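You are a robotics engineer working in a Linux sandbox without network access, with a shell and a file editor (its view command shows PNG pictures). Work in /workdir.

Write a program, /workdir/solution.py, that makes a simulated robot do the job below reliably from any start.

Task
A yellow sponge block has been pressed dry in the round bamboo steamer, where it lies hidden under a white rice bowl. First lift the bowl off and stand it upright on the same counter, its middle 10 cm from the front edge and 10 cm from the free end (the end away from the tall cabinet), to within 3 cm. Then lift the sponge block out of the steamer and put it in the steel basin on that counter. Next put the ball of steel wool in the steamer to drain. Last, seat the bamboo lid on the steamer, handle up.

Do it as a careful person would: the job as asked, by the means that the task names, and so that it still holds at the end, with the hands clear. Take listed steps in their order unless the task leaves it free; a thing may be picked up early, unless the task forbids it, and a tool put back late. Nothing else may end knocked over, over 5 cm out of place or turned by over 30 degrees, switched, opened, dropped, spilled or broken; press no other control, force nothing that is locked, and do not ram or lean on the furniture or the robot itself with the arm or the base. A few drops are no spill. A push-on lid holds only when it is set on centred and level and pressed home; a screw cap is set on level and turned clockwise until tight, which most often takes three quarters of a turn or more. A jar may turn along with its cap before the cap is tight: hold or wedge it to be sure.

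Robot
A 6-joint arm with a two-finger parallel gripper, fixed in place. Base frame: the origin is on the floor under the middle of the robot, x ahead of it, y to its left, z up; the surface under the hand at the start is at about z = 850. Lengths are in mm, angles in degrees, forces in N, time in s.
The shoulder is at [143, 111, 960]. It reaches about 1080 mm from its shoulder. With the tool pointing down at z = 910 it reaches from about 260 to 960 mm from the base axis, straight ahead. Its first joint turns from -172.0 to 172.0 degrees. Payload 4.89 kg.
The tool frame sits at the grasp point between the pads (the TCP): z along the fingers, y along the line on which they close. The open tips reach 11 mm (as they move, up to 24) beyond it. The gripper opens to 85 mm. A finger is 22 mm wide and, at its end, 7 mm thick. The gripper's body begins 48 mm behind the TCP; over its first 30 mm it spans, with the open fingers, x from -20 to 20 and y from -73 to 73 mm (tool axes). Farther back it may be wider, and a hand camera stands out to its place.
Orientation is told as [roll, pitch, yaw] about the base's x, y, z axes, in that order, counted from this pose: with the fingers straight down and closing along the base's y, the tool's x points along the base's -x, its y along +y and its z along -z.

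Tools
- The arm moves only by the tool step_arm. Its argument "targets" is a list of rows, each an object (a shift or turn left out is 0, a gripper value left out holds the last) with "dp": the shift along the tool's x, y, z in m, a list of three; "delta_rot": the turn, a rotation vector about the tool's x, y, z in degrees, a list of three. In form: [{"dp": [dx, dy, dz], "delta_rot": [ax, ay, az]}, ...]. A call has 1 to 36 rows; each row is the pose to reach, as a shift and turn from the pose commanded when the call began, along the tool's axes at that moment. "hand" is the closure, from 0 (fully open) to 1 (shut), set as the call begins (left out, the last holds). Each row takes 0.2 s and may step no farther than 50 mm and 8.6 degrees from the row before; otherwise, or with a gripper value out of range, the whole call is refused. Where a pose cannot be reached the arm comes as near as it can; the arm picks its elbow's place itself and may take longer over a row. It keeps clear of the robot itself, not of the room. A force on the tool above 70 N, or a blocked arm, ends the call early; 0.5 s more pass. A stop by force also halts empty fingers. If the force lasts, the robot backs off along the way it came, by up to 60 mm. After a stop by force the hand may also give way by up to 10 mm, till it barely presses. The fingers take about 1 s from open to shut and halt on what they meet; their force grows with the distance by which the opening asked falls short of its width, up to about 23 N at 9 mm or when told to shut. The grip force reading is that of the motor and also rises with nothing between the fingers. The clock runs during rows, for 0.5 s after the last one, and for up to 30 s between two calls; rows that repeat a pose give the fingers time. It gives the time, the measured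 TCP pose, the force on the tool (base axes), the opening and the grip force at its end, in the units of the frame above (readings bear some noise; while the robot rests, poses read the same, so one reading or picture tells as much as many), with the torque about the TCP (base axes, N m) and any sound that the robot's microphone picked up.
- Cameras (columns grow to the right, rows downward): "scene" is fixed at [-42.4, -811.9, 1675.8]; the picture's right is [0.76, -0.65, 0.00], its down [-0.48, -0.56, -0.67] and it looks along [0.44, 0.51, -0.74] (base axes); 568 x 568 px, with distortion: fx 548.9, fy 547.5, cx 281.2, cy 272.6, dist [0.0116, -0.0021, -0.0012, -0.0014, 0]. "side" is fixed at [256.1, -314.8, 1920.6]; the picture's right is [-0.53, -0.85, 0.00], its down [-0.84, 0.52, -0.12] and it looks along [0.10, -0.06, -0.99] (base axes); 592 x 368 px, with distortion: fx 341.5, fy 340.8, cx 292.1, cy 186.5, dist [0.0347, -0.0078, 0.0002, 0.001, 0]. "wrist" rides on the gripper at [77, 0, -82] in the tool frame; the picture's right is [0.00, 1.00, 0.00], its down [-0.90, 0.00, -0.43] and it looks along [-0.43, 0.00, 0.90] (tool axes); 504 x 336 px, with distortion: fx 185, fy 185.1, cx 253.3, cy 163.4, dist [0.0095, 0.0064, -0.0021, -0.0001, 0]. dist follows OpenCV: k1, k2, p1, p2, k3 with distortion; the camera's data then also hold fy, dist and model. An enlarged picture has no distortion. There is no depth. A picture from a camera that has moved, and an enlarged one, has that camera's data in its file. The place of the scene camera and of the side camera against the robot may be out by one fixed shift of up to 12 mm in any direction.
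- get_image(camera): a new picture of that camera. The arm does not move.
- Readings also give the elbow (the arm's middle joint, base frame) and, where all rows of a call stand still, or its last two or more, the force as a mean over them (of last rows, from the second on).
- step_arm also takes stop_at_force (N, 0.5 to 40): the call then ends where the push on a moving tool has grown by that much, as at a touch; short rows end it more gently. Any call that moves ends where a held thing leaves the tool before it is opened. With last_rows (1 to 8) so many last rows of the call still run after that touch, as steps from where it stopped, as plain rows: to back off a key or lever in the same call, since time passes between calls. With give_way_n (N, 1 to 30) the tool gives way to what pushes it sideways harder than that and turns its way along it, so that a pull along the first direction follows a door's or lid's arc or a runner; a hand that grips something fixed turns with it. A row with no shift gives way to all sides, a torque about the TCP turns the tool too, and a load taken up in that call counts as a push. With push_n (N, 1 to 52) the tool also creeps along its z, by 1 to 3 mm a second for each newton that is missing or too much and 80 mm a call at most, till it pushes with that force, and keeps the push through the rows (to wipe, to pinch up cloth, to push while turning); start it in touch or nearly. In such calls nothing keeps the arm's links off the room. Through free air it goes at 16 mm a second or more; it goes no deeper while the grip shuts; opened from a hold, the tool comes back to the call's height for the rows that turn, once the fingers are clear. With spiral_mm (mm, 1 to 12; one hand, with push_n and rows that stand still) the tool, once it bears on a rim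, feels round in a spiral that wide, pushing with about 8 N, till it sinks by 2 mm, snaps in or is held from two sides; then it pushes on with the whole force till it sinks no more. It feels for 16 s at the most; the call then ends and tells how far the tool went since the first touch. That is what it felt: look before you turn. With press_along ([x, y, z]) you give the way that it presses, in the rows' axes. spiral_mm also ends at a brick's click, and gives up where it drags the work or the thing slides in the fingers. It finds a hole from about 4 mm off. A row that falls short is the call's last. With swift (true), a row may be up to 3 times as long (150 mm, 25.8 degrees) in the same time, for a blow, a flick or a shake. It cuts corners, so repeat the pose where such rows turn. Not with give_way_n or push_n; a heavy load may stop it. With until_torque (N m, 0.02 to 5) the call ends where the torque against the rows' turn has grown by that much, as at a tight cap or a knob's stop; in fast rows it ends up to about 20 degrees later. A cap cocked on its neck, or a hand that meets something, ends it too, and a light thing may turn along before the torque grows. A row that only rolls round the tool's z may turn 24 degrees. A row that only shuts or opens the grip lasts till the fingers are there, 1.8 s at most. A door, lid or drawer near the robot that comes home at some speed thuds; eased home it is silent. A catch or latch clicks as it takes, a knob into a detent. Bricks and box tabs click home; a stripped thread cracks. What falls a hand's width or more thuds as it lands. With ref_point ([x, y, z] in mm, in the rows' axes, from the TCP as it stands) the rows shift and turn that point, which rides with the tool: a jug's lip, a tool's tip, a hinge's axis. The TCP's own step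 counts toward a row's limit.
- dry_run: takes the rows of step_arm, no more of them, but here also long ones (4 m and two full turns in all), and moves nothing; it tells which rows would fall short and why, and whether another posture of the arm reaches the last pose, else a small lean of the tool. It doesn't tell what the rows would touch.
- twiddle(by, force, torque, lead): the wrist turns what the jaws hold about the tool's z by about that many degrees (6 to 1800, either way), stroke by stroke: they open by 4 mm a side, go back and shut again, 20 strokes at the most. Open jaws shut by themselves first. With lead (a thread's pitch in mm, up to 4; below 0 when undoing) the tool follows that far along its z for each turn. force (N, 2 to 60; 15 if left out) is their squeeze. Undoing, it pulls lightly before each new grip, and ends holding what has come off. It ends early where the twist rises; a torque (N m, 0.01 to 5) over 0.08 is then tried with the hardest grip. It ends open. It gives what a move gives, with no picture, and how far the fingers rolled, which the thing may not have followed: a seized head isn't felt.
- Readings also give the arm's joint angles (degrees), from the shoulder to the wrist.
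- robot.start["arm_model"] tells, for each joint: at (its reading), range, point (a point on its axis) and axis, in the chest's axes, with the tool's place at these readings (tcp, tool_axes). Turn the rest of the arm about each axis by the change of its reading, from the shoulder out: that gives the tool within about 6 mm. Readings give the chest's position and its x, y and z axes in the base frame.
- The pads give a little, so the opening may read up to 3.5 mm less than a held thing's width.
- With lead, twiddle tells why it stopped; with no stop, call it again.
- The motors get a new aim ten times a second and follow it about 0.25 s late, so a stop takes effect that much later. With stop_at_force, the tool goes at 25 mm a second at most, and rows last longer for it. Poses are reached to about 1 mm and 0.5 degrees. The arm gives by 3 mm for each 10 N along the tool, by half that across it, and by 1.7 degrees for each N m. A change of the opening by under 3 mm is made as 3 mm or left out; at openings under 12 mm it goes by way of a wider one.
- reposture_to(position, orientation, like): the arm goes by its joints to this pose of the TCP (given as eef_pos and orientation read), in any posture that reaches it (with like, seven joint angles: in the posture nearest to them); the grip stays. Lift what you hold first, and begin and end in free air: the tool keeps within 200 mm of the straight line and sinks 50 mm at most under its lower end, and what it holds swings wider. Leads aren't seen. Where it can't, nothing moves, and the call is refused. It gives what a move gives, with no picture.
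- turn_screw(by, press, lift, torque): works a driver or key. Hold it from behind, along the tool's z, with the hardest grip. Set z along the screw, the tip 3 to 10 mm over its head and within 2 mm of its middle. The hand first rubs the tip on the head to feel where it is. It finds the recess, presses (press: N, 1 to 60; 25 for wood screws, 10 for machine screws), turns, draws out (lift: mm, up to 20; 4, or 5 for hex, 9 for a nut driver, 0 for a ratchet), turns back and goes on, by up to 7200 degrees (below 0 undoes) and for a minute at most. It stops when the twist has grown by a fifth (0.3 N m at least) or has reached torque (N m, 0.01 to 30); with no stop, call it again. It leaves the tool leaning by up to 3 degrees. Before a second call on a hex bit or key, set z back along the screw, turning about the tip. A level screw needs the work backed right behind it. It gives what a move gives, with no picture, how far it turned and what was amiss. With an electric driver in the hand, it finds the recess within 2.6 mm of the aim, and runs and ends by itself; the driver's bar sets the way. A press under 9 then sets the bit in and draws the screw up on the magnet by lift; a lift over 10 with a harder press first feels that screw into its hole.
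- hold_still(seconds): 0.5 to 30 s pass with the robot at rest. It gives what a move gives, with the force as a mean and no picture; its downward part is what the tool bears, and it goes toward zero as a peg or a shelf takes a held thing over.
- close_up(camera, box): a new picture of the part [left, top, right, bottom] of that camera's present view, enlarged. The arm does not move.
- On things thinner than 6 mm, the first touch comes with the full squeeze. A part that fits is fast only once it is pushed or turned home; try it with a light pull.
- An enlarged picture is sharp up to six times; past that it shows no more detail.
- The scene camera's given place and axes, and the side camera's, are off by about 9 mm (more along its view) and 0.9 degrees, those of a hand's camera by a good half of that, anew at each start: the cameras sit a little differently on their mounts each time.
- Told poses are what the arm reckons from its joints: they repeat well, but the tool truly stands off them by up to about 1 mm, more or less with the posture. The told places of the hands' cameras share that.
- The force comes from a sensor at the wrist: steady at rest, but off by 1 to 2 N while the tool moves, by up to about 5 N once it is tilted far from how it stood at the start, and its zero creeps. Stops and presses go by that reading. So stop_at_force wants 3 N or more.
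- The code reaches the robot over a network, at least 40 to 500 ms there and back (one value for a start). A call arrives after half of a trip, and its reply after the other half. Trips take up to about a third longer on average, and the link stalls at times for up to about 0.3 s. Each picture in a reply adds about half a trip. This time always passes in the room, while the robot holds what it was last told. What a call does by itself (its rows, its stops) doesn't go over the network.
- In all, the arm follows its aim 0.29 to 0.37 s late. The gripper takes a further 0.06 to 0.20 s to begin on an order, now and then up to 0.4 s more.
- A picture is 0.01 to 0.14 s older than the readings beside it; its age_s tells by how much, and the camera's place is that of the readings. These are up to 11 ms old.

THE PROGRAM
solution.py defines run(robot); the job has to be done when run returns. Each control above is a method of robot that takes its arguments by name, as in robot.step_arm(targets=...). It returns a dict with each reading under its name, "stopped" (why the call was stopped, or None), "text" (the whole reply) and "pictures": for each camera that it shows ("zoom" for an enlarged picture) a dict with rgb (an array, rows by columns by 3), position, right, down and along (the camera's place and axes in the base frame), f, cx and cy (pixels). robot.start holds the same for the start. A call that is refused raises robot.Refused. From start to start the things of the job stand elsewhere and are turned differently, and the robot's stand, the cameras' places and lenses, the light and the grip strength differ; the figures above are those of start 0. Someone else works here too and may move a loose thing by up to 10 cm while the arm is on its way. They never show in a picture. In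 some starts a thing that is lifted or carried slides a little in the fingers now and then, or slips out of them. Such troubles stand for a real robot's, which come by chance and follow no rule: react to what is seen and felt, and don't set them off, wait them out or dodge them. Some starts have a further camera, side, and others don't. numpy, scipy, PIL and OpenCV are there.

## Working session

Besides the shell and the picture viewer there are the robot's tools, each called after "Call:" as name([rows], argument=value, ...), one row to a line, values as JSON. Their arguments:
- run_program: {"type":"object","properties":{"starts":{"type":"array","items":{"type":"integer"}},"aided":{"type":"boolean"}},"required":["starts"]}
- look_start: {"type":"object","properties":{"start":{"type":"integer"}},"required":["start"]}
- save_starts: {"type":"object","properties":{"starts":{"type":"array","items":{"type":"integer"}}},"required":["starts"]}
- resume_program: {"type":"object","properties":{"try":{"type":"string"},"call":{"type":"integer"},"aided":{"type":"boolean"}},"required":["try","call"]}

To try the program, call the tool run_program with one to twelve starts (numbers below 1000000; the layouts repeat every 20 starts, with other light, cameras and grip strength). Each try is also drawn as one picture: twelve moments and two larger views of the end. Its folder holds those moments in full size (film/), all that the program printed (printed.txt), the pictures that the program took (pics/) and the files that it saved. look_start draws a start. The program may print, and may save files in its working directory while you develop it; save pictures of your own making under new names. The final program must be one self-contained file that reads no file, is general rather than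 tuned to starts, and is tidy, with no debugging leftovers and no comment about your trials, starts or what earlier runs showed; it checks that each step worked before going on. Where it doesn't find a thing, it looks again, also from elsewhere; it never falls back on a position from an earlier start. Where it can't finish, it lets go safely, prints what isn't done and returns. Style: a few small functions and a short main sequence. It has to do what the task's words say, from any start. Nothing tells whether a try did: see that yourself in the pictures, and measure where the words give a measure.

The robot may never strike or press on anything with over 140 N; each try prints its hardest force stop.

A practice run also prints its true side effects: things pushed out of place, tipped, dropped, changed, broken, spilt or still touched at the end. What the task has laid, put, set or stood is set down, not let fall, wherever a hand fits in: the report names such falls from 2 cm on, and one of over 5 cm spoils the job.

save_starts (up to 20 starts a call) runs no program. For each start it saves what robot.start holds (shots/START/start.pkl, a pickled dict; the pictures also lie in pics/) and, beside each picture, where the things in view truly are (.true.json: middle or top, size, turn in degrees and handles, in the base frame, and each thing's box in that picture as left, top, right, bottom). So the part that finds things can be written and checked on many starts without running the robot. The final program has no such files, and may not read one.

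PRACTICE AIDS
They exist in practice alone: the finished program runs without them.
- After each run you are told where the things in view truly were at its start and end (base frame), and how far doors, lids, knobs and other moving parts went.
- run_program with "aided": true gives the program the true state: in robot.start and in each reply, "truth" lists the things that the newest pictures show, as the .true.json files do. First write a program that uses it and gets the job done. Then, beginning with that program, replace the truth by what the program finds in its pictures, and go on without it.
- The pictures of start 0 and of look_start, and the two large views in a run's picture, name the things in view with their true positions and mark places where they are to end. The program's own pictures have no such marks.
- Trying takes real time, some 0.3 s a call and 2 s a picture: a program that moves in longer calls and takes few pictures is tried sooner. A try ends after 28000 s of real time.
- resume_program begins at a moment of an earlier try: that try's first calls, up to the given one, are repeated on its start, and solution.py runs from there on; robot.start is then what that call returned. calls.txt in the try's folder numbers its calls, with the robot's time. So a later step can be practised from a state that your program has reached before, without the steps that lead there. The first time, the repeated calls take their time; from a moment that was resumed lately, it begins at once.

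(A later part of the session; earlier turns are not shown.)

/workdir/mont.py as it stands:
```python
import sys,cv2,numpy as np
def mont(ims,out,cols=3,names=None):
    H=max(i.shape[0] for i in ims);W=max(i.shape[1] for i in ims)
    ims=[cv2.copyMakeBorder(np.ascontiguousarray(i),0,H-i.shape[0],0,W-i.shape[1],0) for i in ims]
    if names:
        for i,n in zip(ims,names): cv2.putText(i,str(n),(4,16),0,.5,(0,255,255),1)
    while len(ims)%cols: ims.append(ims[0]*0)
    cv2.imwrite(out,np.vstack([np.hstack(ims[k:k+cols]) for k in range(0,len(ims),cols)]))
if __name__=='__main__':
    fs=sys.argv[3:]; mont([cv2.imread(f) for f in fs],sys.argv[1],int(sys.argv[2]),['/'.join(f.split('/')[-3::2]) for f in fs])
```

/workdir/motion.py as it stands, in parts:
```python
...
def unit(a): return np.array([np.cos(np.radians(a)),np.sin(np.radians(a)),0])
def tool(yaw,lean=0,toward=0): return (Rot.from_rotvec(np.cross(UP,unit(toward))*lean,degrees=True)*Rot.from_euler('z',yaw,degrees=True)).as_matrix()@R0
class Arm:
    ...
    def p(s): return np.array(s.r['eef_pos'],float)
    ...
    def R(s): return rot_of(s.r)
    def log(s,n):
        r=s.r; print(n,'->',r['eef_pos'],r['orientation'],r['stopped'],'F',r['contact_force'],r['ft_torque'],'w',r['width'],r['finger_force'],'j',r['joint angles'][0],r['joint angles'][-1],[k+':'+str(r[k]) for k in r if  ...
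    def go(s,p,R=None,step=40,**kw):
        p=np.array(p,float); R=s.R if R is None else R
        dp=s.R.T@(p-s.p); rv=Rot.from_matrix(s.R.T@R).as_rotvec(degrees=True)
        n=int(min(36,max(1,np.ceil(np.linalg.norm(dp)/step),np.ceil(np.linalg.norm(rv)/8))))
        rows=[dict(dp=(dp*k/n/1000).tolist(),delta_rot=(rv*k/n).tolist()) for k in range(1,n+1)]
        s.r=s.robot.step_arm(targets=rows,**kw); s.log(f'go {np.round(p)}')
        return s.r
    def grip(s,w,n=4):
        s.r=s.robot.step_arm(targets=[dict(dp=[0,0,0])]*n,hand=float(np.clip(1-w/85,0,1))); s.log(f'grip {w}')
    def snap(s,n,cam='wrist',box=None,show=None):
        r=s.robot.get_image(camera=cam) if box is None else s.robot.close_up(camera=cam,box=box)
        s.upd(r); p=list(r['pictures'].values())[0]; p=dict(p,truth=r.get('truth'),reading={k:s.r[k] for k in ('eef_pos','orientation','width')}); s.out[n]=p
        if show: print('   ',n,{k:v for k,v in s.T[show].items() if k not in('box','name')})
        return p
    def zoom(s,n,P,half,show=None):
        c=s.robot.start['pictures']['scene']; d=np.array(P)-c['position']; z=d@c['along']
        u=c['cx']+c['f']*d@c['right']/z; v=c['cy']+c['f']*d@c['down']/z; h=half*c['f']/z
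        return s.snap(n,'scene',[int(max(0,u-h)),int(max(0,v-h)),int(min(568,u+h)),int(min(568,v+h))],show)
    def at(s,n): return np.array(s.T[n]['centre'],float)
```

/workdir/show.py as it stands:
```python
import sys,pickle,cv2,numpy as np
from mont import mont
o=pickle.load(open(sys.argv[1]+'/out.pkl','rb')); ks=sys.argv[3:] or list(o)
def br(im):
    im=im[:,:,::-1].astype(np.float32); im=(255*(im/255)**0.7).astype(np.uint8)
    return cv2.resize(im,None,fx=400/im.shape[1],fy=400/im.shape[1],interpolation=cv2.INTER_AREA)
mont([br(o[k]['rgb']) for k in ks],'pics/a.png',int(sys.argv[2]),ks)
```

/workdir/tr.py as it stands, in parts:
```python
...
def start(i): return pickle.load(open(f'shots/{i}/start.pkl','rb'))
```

View /workdir/pics/a.png

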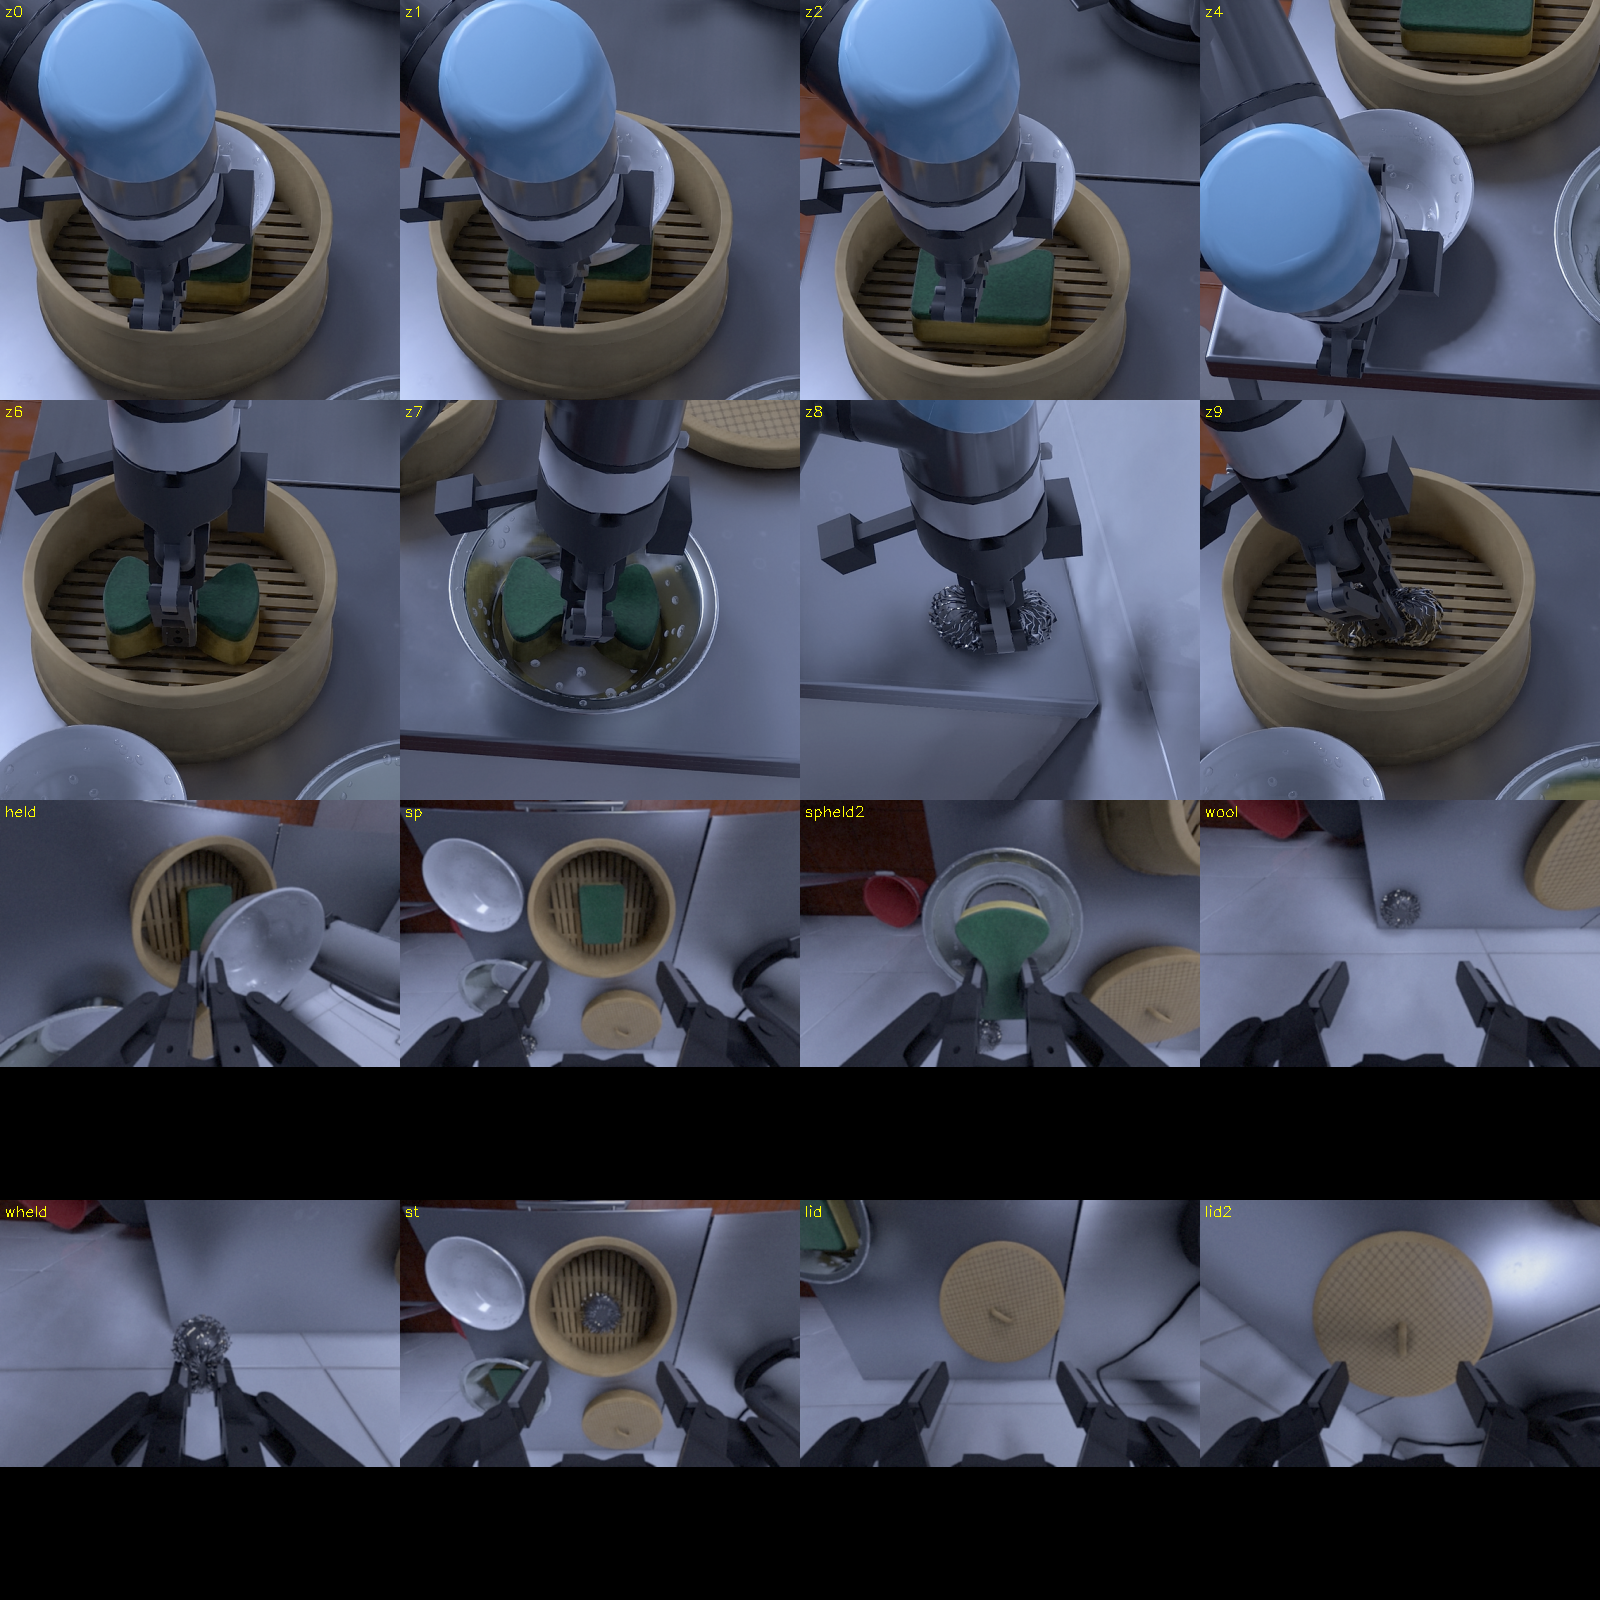

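```bash
cd /workdir; sed -i "s/r\['stopped'\],'F'/(r['stopped'] or '')[:40],'F'/" motion.py; cat motion.py > solution.py; cat >> solution.py <<'E'
def run(robot):
    a=Arm(robot)
    try: job(a)
    finally: pickle.dump(a.out,open('out.pkl','wb'))
def job(a):
    L='steamer lid'; M='bamboo steamer'
    a.snap('s','scene'); l=a.at(L); m=a.at(M)
    a.grip(35); a.go([*l[:2],925]); a.go([*l[:2],895],step=3,stop_at_force=4); a.snap('touch'); a.zoom('z0',l,130,L)
    a.go(a.p+4*UP); a.grip(0); a.snap('grip',show=L); z=a.p[2]
    a.go(a.p+90*UP,step=15); a.snap('held',show=L); a.zoom('z1',l+90*UP,130,L)
    off=a.p-a.at(L)
    for d in (0,2,4,6,9):
        t=m+off+d*unit(135)
        a.go([*t[:2],z+85],step=25); a.go([*t[:2],z+50],step=2,stop_at_force=4); print('d',d,'dz',a.p[2]-z); a.zoom(f'd{d}',m+30*UP,130,L)
        if d==0: a.snap('seated')
        a.go([*a.p[:2],z+85],step=15)
    t=m+off+5*unit(45)
    a.go([*t[:2],z+85],step=25); a.go([*t[:2],z+50],step=2,stop_at_force=4); print('dz',a.p[2]-z); a.zoom('e',m+30*UP,130,L)
    a.grip(35); a.go(a.p+80*UP); a.zoom('e2',m+30*UP,130,L); a.snap('end')
E
```

```text
(no output)
```

Call:
resume_program(try="003_start0", call=62, aided=true)

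```text
start 0: the program crashed; ended at 89 s after 5 calls; force stops 0; side effects: steamer lid is still touched; picture: runs/004_start0/film.png
truly, at the start (base frame, mm): white rice bowl middle [370.0, -281.0, 924.0], turned 135.0 degrees; top of the drawer unit top [441.0, -436.0, 850.0], turned 135.0 degrees; sponge middle [370.0, -281.0, 882.0]; steel basin middle [349.0, -528.0, 877.0], turned 135.0 degrees; steel scourer middle [495.0, -723.0, 865.0]; bamboo steamer middle [370.0, -281.0, 886.0], turned 135.0 degrees; steamer lid middle [612.0, -456.0, 876.0], turned 13.0 degrees; kettle lid middle [746.0, -117.0, 1065.0], turned to -0.0 degrees (shut 0.0, open 82.0); kettle switch middle [641.0, -86.0, 888.0], turned to 0.0 degrees (shut 0.0, open 14.0); kettle middle [726.0, -137.0, 964.0], turned -135.0 degrees; kettle base middle [748.0, -115.0, 861.0], turned -135.0 degrees; kettle base plug middle [875.0, -423.0, 1100.0], turned -135.0 degrees; kettle base cord middle [853.0, -351.0, 906.0]
truly, at the end (base frame, mm): white rice bowl middle [220.0, -373.0, 877.0], turned 136.0 degrees; top of the drawer unit top [441.0, -436.0, 850.0], turned 135.0 degrees; sponge middle [349.0, -528.0, 872.0]; steel basin middle [349.0, -528.0, 877.0], turned 135.0 degrees; steel scourer middle [370.0, -280.0, 881.0]; bamboo steamer middle [370.0, -281.0, 886.0], turned 135.0 degrees; steamer lid middle [612.0, -456.0, 876.0], turned 13.0 degrees; kettle base cord middle [853.0, -351.0, 906.0]; top drawer unit drawer middle [390.0, -383.0, 741.0], slid to 0.0 (shut 0.0, open 495.0); kettle base plug middle [875.0, -423.0, 1100.0], turned -135.0 degrees; kettle middle [726.0, -137.0, 964.0], turned -135.0 degrees; kettle base middle [748.0, -115.0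, 861.0], turned -135.0 degrees; second drawer unit drawer middle [390.0, -383.0, 606.0], slid to 0.0 (shut 0.0, open 495.0); kettle lid middle [746.0, -117.0, 1065.0], turned to -0.0 degrees (shut 0.0, open 82.0)
truly, parts that move: kettle lid turns from 0 (shut) to 82 (open) degrees: -0 at the start, -0 to -0 on the way, -0 at the end; kettle switch turns from 0 (shut) to 14 (open) degrees: 0 at the start, 0 to 0 on the way, 0 at the end; top drawer unit drawer slides from 0 (shut) to 495 (open) mm: 0 at the start, 0 to 0 on the way, 0 at the end; second drawer unit drawer slides from 0 (shut) to 495 (open) mm: 0 at the start, 0 to 0 on the way, 0 at the end; third drawer unit drawer slides from 0 (shut) to 495 (open) mm: 0 at the start, 0 to 0 on the way, 0 at the end
grip 35 -> [611.6, -456.3, 951.0] [-0.2, -0.3, 12.9]  F [0.0, 0.0, 0.4] [0.0, 0.0, -0.01] w 35.5 0.1 j -50.4 -63.3 []
go [ 612. -456.  925.] -> [612.2, -455.2, 924.7] [-0.2, -0.3, 12.9]  F [-0.2, -0.4, 0.3] [0.04, -0.03, 0.0] w 35.5 0.2 j -50.4 -63.2 []
go [ 612. -456.  895.] -> [612.0, -455.2, 913.0] [-0.1, -0.3, 12.9] stopped in row 6: the force on the tool  F [-0.5, -0.1, 1.1] [-0.03, -0.05, 0.01] w 35.5 0.0 j -50.4 -63.3 []
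Traceback (most recent call last):
  File "solution.py", line 39, in run
    try: job(a)
         ~~~^^^
  File "solution.py", line 44, in job
    a.grip(35); a.go([*l[:2],925]); a.go([*l[:2],895],step=3,stop_at_force=4); a.snap('touch'); a.zoom('z0',l,130,L)
                                                                                                ~~~~~~^^^^^^^^^^^^^^
  File "solution.py", line 33, in zoom
    c=s.robot.start['pictures']['scene']; d=np.array(P)-c['position']; z=d@c['along']
      ~~~~~~~~~~~~~~~~~~~~~~~~~^^^^^^^^^
KeyError: 'scene'
```

```bash
cd /workdir; sed -i "s/c=s.robot.start\['pictures'\]\['scene'\]/c=s.robot.start['pictures'].get('scene') or s.out['s']/" motion.py solution.py
```

```text
(no output)
```

Call:
resume_program(try="003_start0", call=62, aided=true)

```text
start 0: the program ran to its end; ended at 132 s after 40 calls; force stops 0; side effects: none; picture: runs/005_start0/film.png
truly, at the start (base frame, mm): white rice bowl middle [370.0, -281.0, 924.0], turned 135.0 degrees; top of the drawer unit top [441.0, -436.0, 850.0], turned 135.0 degrees; sponge middle [370.0, -281.0, 882.0]; steel basin middle [349.0, -528.0, 877.0], turned 135.0 degrees; steel scourer middle [495.0, -723.0, 865.0]; bamboo steamer middle [370.0, -281.0, 886.0], turned 135.0 degrees; steamer lid middle [612.0, -456.0, 876.0], turned 13.0 degrees; kettle lid middle [746.0, -117.0, 1065.0], turned to -0.0 degrees (shut 0.0, open 82.0); kettle switch middle [641.0, -86.0, 888.0], turned to 0.0 degrees (shut 0.0, open 14.0); kettle middle [726.0, -137.0, 964.0], turned -135.0 degrees; kettle base middle [748.0, -115.0, 861.0], turned -135.0 degrees; kettle base plug middle [875.0, -423.0, 1100.0], turned -135.0 degrees; kettle base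 cord middle [853.0, -351.0, 906.0]
truly, at the end (base frame, mm): white rice bowl middle [220.0, -373.0, 877.0], turned 136.0 degrees; top of the drawer unit top [441.0, -436.0, 850.0], turned 135.0 degrees; sponge middle [349.0, -528.0, 872.0]; steel basin middle [349.0, -528.0, 877.0], turned 135.0 degrees; bamboo steamer middle [371.0, -280.0, 886.0], turned 135.0 degrees; steamer lid middle [372.0, -277.0, 943.0], turned 13.0 degrees; top drawer unit drawer middle [390.0, -383.0, 741.0], slid to 0.0 (shut 0.0, open 495.0); kettle switch middle [641.0, -86.0, 888.0], turned to 0.0 degrees (shut 0.0, open 14.0); kettle lid middle [746.0, -117.0, 1065.0], turned to -0.0 degrees (shut 0.0, open 82.0); kettle middle [726.0, -137.0, 964.0], turned -135.0 degrees
truly, parts that move: kettle lid turns from 0 (shut) to 82 (open) degrees: -0 at the start, -0 to -0 on the way, -0 at the end; kettle switch turns from 0 (shut) to 14 (open) degrees: 0 at the start, 0 to 0 on the way, 0 at the end; top drawer unit drawer slides from 0 (shut) to 495 (open) mm: 0 at the start, 0 to 0 on the way, 0 at the end; second drawer unit drawer slides from 0 (shut) to 495 (open) mm: 0 at the start, 0 to 0 on the way, 0 at the end
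9999998
    d4 {'centre': [367.0, -278.0, 944.0], 'size': [200.0, 200.0, 51.0], 'yaw': 13.0, 'tilt': 3, 'foot_top_z': [912.0, 976.0], 'handles': [[367.0, -278.0, 968.0]]}
go [ 368. -278. 1002.] -> [367.6, -278.4, 1001.5] [-0.1, -0.2, 12.9]  F [0.5, -0.1, -1.2] [0.02, 0.07, -0.01] w 8.0 22.9 j -61.1 -74.0 []
go [ 366. -277. 1002.] -> [366.1, -277.1, 1002.1] [-0.1, -0.2, 12.9]  F [0.2, 0.0, -1.4] [0.0, 0.01, -0.02] w 8.0 22.8 j -61.2 -74.1 []
go [ 366. -277.  967.] -> [366.1, -276.7, 985.5] [-0.1, -0.1, 12.9] stopped in row 11: the force on the tool F [-0.2, -0.6, 0.6] [0.03, 0.02, 0.01] w 8.0 23.1 j -61.1 -74.0 []
d 6 dz 68.60000000000002
    d6 {'centre': [364.0, -276.0, 944.0], 'size': [200.0, 200.0, 51.0], 'yaw': 13.0, 'tilt': 3, 'foot_top_z': [911.0, 977.0], 'handles': [[366.0, -277.0, 968.0]]}
go [ 366. -277. 1002.] -> [365.8, -276.4, 1001.6] [-0.1, -0.2, 12.9]  F [-0.1, -0.5, -1.6] [0.07, -0.02, -0.02] w 8.0 22.3 j -61.2 -74.1 []
go [ 364. -275. 1002.] -> [363.8, -274.5, 1001.7] [-0.1, -0.2, 12.9]  F [0.4, -0.2, -1.5] [0.02, 0.05, 0.0] w 8.0 22.8 j -61.3 -74.2 []
go [ 364. -275.  967.] -> [364.2, -275.2, 986.4] [-0.1, -0.2, 12.9] stopped in row 11: the force on the tool F [-0.6, -0.2, -0.8] [0.02, -0.09, 0.0] w 8.0 23.2 j -61.3 -74.2 []
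d 9 dz 69.5
    d9 {'centre': [363.0, -274.0, 945.0], 'size': [200.0, 200.0, 51.0], 'yaw': 13.0, 'tilt': 4, 'foot_top_z': [910.0, 980.0], 'handles': [[364.0, -275.0, 969.0]]}
go [ 364. -275. 1002.] -> [363.9, -274.7, 1001.8] [-0.1, -0.2, 12.9]  F [-0.5, -0.6, -1.6] [0.09, -0.07, -0.01] w 8.0 23.3 j -61.3 -74.2 []
go [ 374. -278. 1002.] -> [373.7, -277.8, 1001.3] [-0.1, -0.2, 12.9]  F [-0.5, 0.1, -1.0] [-0.02, -0.07, 0.0] w 8.0 22.7 j -60.3 -73.2 []
go [ 374. -278.  967.] -> [373.5, -277.8, 986.7] [-0.1, -0.4, 12.8] stopped in row 10: the force on the tool F [-0.9, -0.2, -0.8] [0.05, 0.0, 0.01] w 8.0 23.0 j -60.4 -73.3 []
dz 69.80000000000007
    e {'centre': [373.0, -277.0, 946.0], 'size': [200.0, 200.0, 51.0], 'yaw': 13.0, 'tilt': 3, 'foot_top_z': [914.0, 978.0], 'handles': [[373.0, -278.0, 970.0]]}
grip 35 -> [373.5, -277.9, 986.8] [-0.1, -0.4, 12.8]  F [-0.2, -0.2, 0.3] [0.03, -0.02, -0.01] w 35.5 0.0 j -60.4 -73.3 []
go [ 374. -278. 1067.] -> [373.9, -277.5, 1067.8] [-0.2, -0.4, 12.8]  F [-0.1, 0.2, -0.7] [-0.03, -0.02, -0.01] w 35.5 0.0 j -60.3 -73.2 []
    e2 {'centre': [372.0, -277.0, 943.0], 'size': [200.0, 200.0, 51.0], 'yaw': 13.0, 'tilt': 3, 'foot_top_z': [911.0, 976.0], 'handles': [[372.0, -278.0, 967.0]]}
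```

```bash
cd /workdir; head -26 runs/005_start0/printed.txt | cut -c1-200; python3 show.py runs/005_start0 4 touch grip held seated z1 d0 d2 e2
```

```text
grip 35 -> [611.4, -456.1, 950.9] [-0.2, -0.3, 12.9]  F [0.0, 0.0, 0.4] [0.0, 0.0, -0.01] w 35.5 0.1 j -50.4 -63.3 []
go [ 612. -456.  925.] -> [612.3, -455.3, 925.1] [-0.2, -0.3, 12.9]  F [-0.4, -0.3, 0.6] [0.03, -0.06, 0.0] w 35.5 0.1 j -50.4 -63.2 []
go [ 612. -456.  895.] -> [611.9, -456.3, 913.3] [0.0, -0.2, 12.9] stopped in row 7: the force on the tool  F [-0.9, 0.7, 1.9] [0.03, -0.02, -0.01] w 28.0 0.5 j -50.4 -63.3 []
    z0 {'centre': [612.0, -457.0, 876.0], 'size': [200.0, 200.0, 51.0], 'yaw': 13.0, 'tilt': 0, 'foot_top_z': [850.0, 901.0], 'handles': [[612.0, -457.0, 900.0]]}
go [ 612. -456.  917.] -> [612.1, -455.5, 916.9] [-0.1, -0.2, 12.9]  F [0.1, -0.3, -0.5] [0.04, 0.01, -0.01] w 35.5 0.1 j -50.4 -63.2 []
grip 0 -> [612.1, -455.5, 916.9] [-0.1, -0.2, 12.9]  F [0.5, -0.3, -0.2] [0.07, 0.06, 0.03] w 8.0 23.0 j -50.4 -63.3 []
    grip {'centre': [612.0, -456.0, 876.0], 'size': [200.0, 200.0, 51.0], 'yaw': 13.0, 'tilt': 0, 'foot_top_z': [850.0, 901.0], 'handles': [[612.0, -456.0, 900.0]]}
go [ 612. -456. 1007.] -> [612.2, -456.1, 1006.1] [-0.1, -0.2, 12.9]  F [0.1, -0.3, -1.2] [0.03, 0.01, -0.02] w 8.0 22.6 j -50.4 -63.3 []
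    held {'centre': [612.0, -456.0, 965.0], 'size': [200.0, 200.0, 51.0], 'yaw': 13.0, 'tilt': 0, 'foot_top_z': [939.0, 991.0], 'handles': [[612.0, -456.0, 989.0]]}
    z1 {'centre': [612.0, -456.0, 965.0], 'size': [200.0, 200.0, 51.0], 'yaw': 13.0, 'tilt': 0, 'foot_top_z': [939.0, 991.0], 'handles': [[612.0, -456.0, 989.0]]}
go [ 370. -281. 1002.] -> [369.4, -281.1, 1001.7] [-0.1, -0.2, 12.9]  F [0.1, -0.5, -1.1] [0.07, 0.01, -0.01] w 8.0 22.6 j -61.1 -74.0 []
go [ 370. -281.  967.] -> [370.4, -281.8, 980.4] [-0.1, -0.2, 12.9] stopped in row 14: the force on the tool F [-0.3, -0.1, 0.7] [-0.02, 0.0, 0.0] w 8.0 23.3 j -61.0 -73.9 []
d 0 dz 63.5
    d0 {'centre': [370.0, -282.0, 939.0], 'size': [200.0, 200.0, 51.0], 'yaw': 13.0, 'tilt': 0, 'foot_top_z': [913.0, 965.0], 'handles': [[370.0, -282.0, 963.0]]}
go [ 370. -282. 1002.] -> [370.4, -281.7, 1001.6] [-0.1, -0.2, 12.9]  F [0.1, -0.1, -1.8] [0.0, 0.01, -0.01] w 8.0 22.3 j -61.0 -73.9 []
go [ 369. -280. 1002.] -> [368.9, -280.5, 1002.2] [-0.1, -0.2, 12.9]  F [0.3, -0.4, -1.1] [0.05, 0.04, -0.01] w 8.0 22.6 j -61.1 -74.0 []
go [ 369. -280.  967.] -> [368.6, -279.4, 980.2] [-0.1, -0.2, 12.9] stopped in row 14: the force on the tool F [0.2, -0.3, 0.5] [0.01, 0.06, -0.01] w 8.0 23.1 j -61.0 -73.9 []
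d 2 dz 63.30000000000007
    d2 {'centre': [368.0, -279.0, 939.0], 'size': [200.0, 200.0, 51.0], 'yaw': 13.0, 'tilt': 0, 'foot_top_z': [913.0, 965.0], 'handles': [[368.0, -279.0, 963.0]]}
go [ 369. -279. 1002.] -> [368.6, -279.2, 1001.8] [-0.1, -0.2, 12.9]  F [-0.4, -0.6, -1.4] [0.09, -0.05, -0.02] w 8.0 22.3 j -61.0 -73.9 []
go [ 367. -278. 1002.] -> [367.9, -278.5, 1002.3] [-0.1, -0.2, 12.9]  F [-0.2, -0.4, -1.2] [0.07, -0.01, -0.01] w 8.0 23.0 j -61.1 -74.0 []
go [ 367. -278.  967.] -> [367.8, -278.5, 985.3] [0.0, -0.2, 12.9] stopped in row 11: the force on the tool F [0.2, -0.5, -0.9] [0.07, 0.01, 0.0] w 8.0 22.6 j -61.1 -74.0 []
d 4 dz 68.39999999999998
    d4 {'centre': [367.0, -278.0, 944.0], 'size': [200.0, 200.0, 51.0], 'yaw': 13.0, 'tilt': 3, 'foot_top_z': [912.0, 976.0], 'handles': [[367.0, -278.0, 968.0]]}
go [ 368. -278. 1002.] -> [367.6, -278.4, 1001.5] [-0.1, -0.2, 12.9]  F [0.5, -0.1, -1.2] [0.02, 0.07, -0.01] w 8.0 22.9 j -61.1 -74.0 []
go [ 366. -277. 1002.] -> [366.1, -277.1, 1002.1] [-0.1, -0.2, 12.9]  F [0.2, 0.0, -1.4] [0.0, 0.01, -0.02] w 8.0 22.8 j -61.2 -74.1 []
```

View /workdir/pics/a.png

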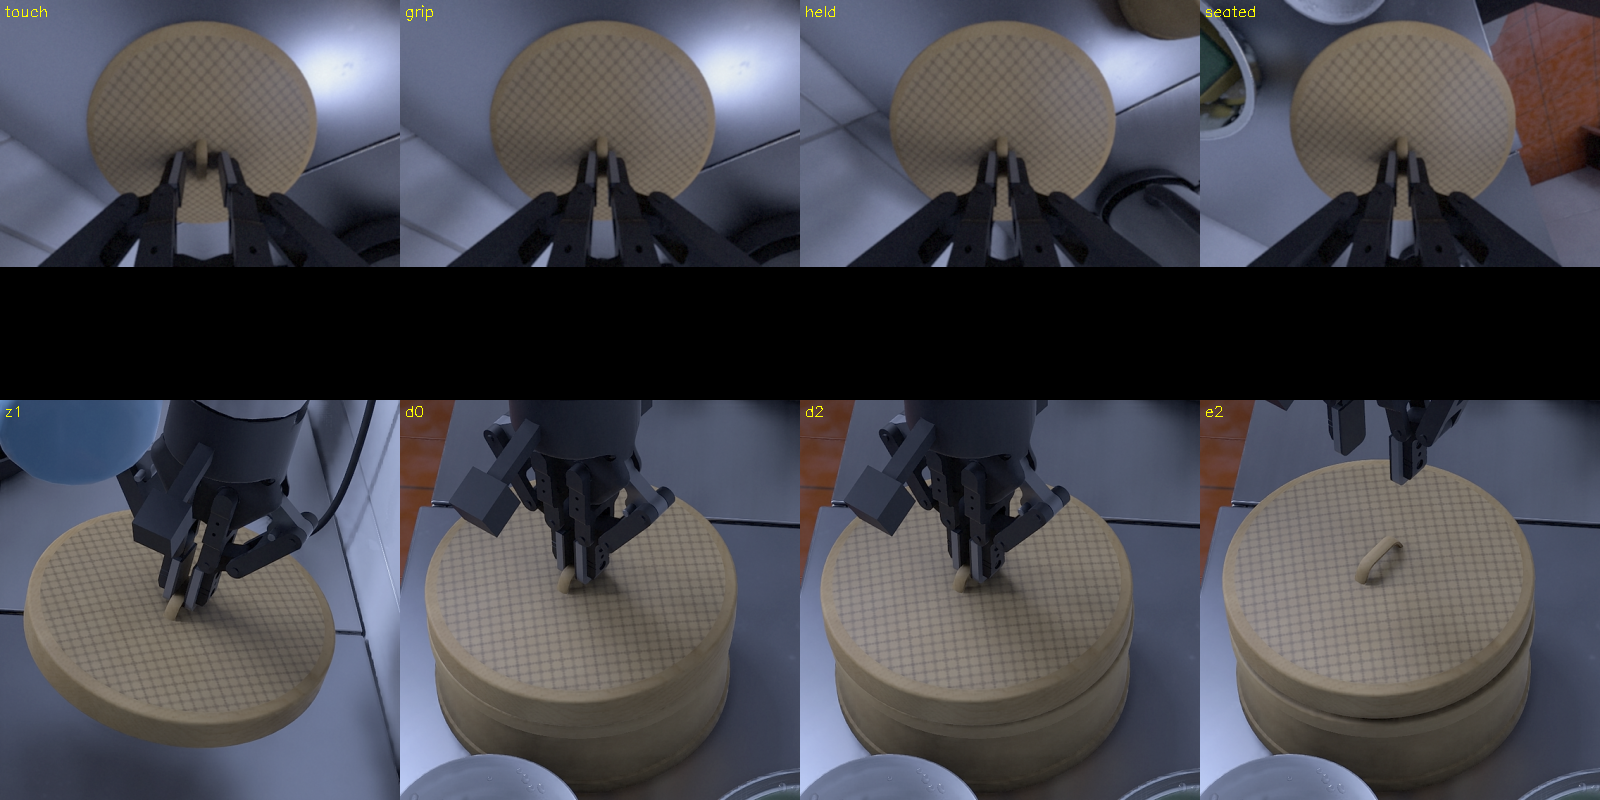

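```bash
cd /workdir; cat motion.py > solution.py; cat >> solution.py <<'E'
LOG=open('log.txt','w')
def print(*x): LOG.write(' '.join(map(str,x))+'\n'); LOG.flush()
def run(robot):
    a=Arm(robot); a.out['start']=dict(robot.start['pictures']['scene'],truth=robot.start['truth'])
    try: job(a)
    except Lost: a.snap('lost_w'); a.snap('lost_s','scene'); a.go(a.p+80*UP,hand=0); a.snap('lost_w2'); print('LOST', a.T)
    finally: pickle.dump(a.out,open('out.pkl','wb'))
class Lost(Exception): pass
def chk(a):
    if a.r['width']<2 or 'left' in (a.r['stopped'] or ''): print(a.r['text']); raise Lost
def job(a):
    B='white rice bowl';L='steamer lid'; M='bamboo steamer';W='steel scourer';S='sponge';N='steel basin'
    c=np.array(a.T['top of the drawer unit']['top']); goal=c+200*unit(135)+114*unit(225)
    m=a.at(M); mid=(m+a.at(L))/2; az=np.degrees(np.arctan2(mid[1],mid[0]))
    a.go([a.p[0],a.p[1],1230])
    for n,p in dict(v1=m-30*unit(az),v2=mid+130*unit(az-90),v3=mid+130*unit(az)).items():
        a.go([*p[:2],1230],tool(az)); a.snap(n)
    for n,dy in dict(c1=75,c2=0,c3=-75).items():
        m=a.at(M); p=m+25*unit(az+dy); a.go([*p[:2],1070],tool(az+dy)); a.snap(n)
    b=a.at(B); side=225; lean=21; R=tool(-45,lean,side)
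    a.go([*b[:2],1040],tool(-45)); a.snap('bowl',show=B)
    for k in range(2):
        b=a.at(B); rim=b+26.5*UP+58*unit(side); g=rim+R[:,2]*2
        a.go(g-60*R[:,2],R,hand=.5); a.snap('bowl2',show=B)
    a.go(g,R,stop_at_force=6); a.grip(0)
    a.go(a.p+45*UP,step=15); chk(a); a.snap('bheld',show=B)
    off=a.p-a.at(B)
    a.go([*(goal+off)[:2],a.p[2]],step=25); chk(a); a.snap('bheld2',show=B)
    a.go(goal+off+(26.5+20)*UP,step=20); chk(a)
    a.go(goal+off+(26.5-10)*UP,step=3,stop_at_force=4)
    a.grip(36); a.go(a.p-60*a.R[:,2],step=20)
    a.go([*goal[:2],1030],tool(-45),hand=0); a.snap('bdown',show=B)
    s=a.at(S); a.go([*s[:2],1030]); a.snap('sp',show=S)
    s=a.at(S); k=np.array(a.T[S]['corners']); e=k[1]-k[0]; 
    if np.linalg.norm(e)<75: e=k[2]-k[1]
    yaw=(np.degrees(np.arctan2(e[1],e[0]))+135)%180-135
    a.go([*s[:2],960],tool(yaw)); a.snap('sp2',show=S); s=a.at(S); a.go([*s[:2],960]); a.go([*s[:2],895],tool(yaw),stop_at_force=6); a.grip(0)
    a.go(a.p+75*UP,step=20); chk(a); a.snap('spheld',show=S)
    n=a.at(N); a.go([*n[:2],a.p[2]],step=25); chk(a); a.snap('spheld2',show=N); n=a.at(N); a.go([*n[:2],a.p[2]],step=25); chk(a)
    a.go([*n[:2],900],step=20); chk(a); a.go([*n[:2],860],step=3,stop_at_force=4)
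    a.grip(75); a.go([*n[:2],1030]); a.grip(85); a.snap('basin',show=S)
    w=a.at(W); R=tool(-45,15,135)
    p=w+50*unit(135); a.go([*p[:2],1030],tool(-45)); a.snap('wool',show=W)
    for k in range(2):
        w=a.at(W); w[2]=879
        a.go(w-70*R[:,2],R); a.snap('wool2',show=W)
    a.go(w,R,stop_at_force=6); a.grip(0)
    a.go(a.p-30*R[:,2]+60*UP,step=20); chk(a); a.snap('wheld',show=W)
    m=a.at(M); a.go([*m[:2],a.p[2]],tool(-45),step=25); chk(a); a.snap('wheld2',show=M); m=a.at(M); a.go([*m[:2],a.p[2]],step=25); chk(a)
    a.go([*m[:2],920],step=20); chk(a); a.go([*m[:2],880],step=3,stop_at_force=4)
    a.grip(85); a.go([*a.p[:2],1030]); a.snap('st',show=W)
    l=a.at(L); a.go([*l[:2],1030]); a.snap('lid',show=L)
    for k in range(2):
        l=a.at(L); yaw=(a.T[L]['yaw']+135)%180-135
        a.go([*l[:2],950],tool(yaw),hand=.55); a.snap('lid2',show=L)
    a.go([*l[:2],916],step=10,stop_at_force=4); a.grip(0); z=a.p[2]
    a.go(a.p+90*UP,step=15); chk(a); a.snap('lheld',show=L)
    off=a.p-a.at(L); m=a.at(M); t=m+off
    a.go([*t[:2],z+90],step=25); chk(a); a.snap('lheld2',show=L); a.zoom('lz',m+40*UP,150,M)
    t=a.at(M)+a.p-a.at(L); a.go([*t[:2],z+80],step=25); chk(a); a.go([*t[:2],z+50],step=2,stop_at_force=4); print('dz',a.p[2]-z); a.snap('lseat',show=L)
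    a.grip(35); a.go(a.p+100*UP); a.grip(85); a.snap('end',show=L); a.snap('ends','scene')
E
```

```text
(no output)
```

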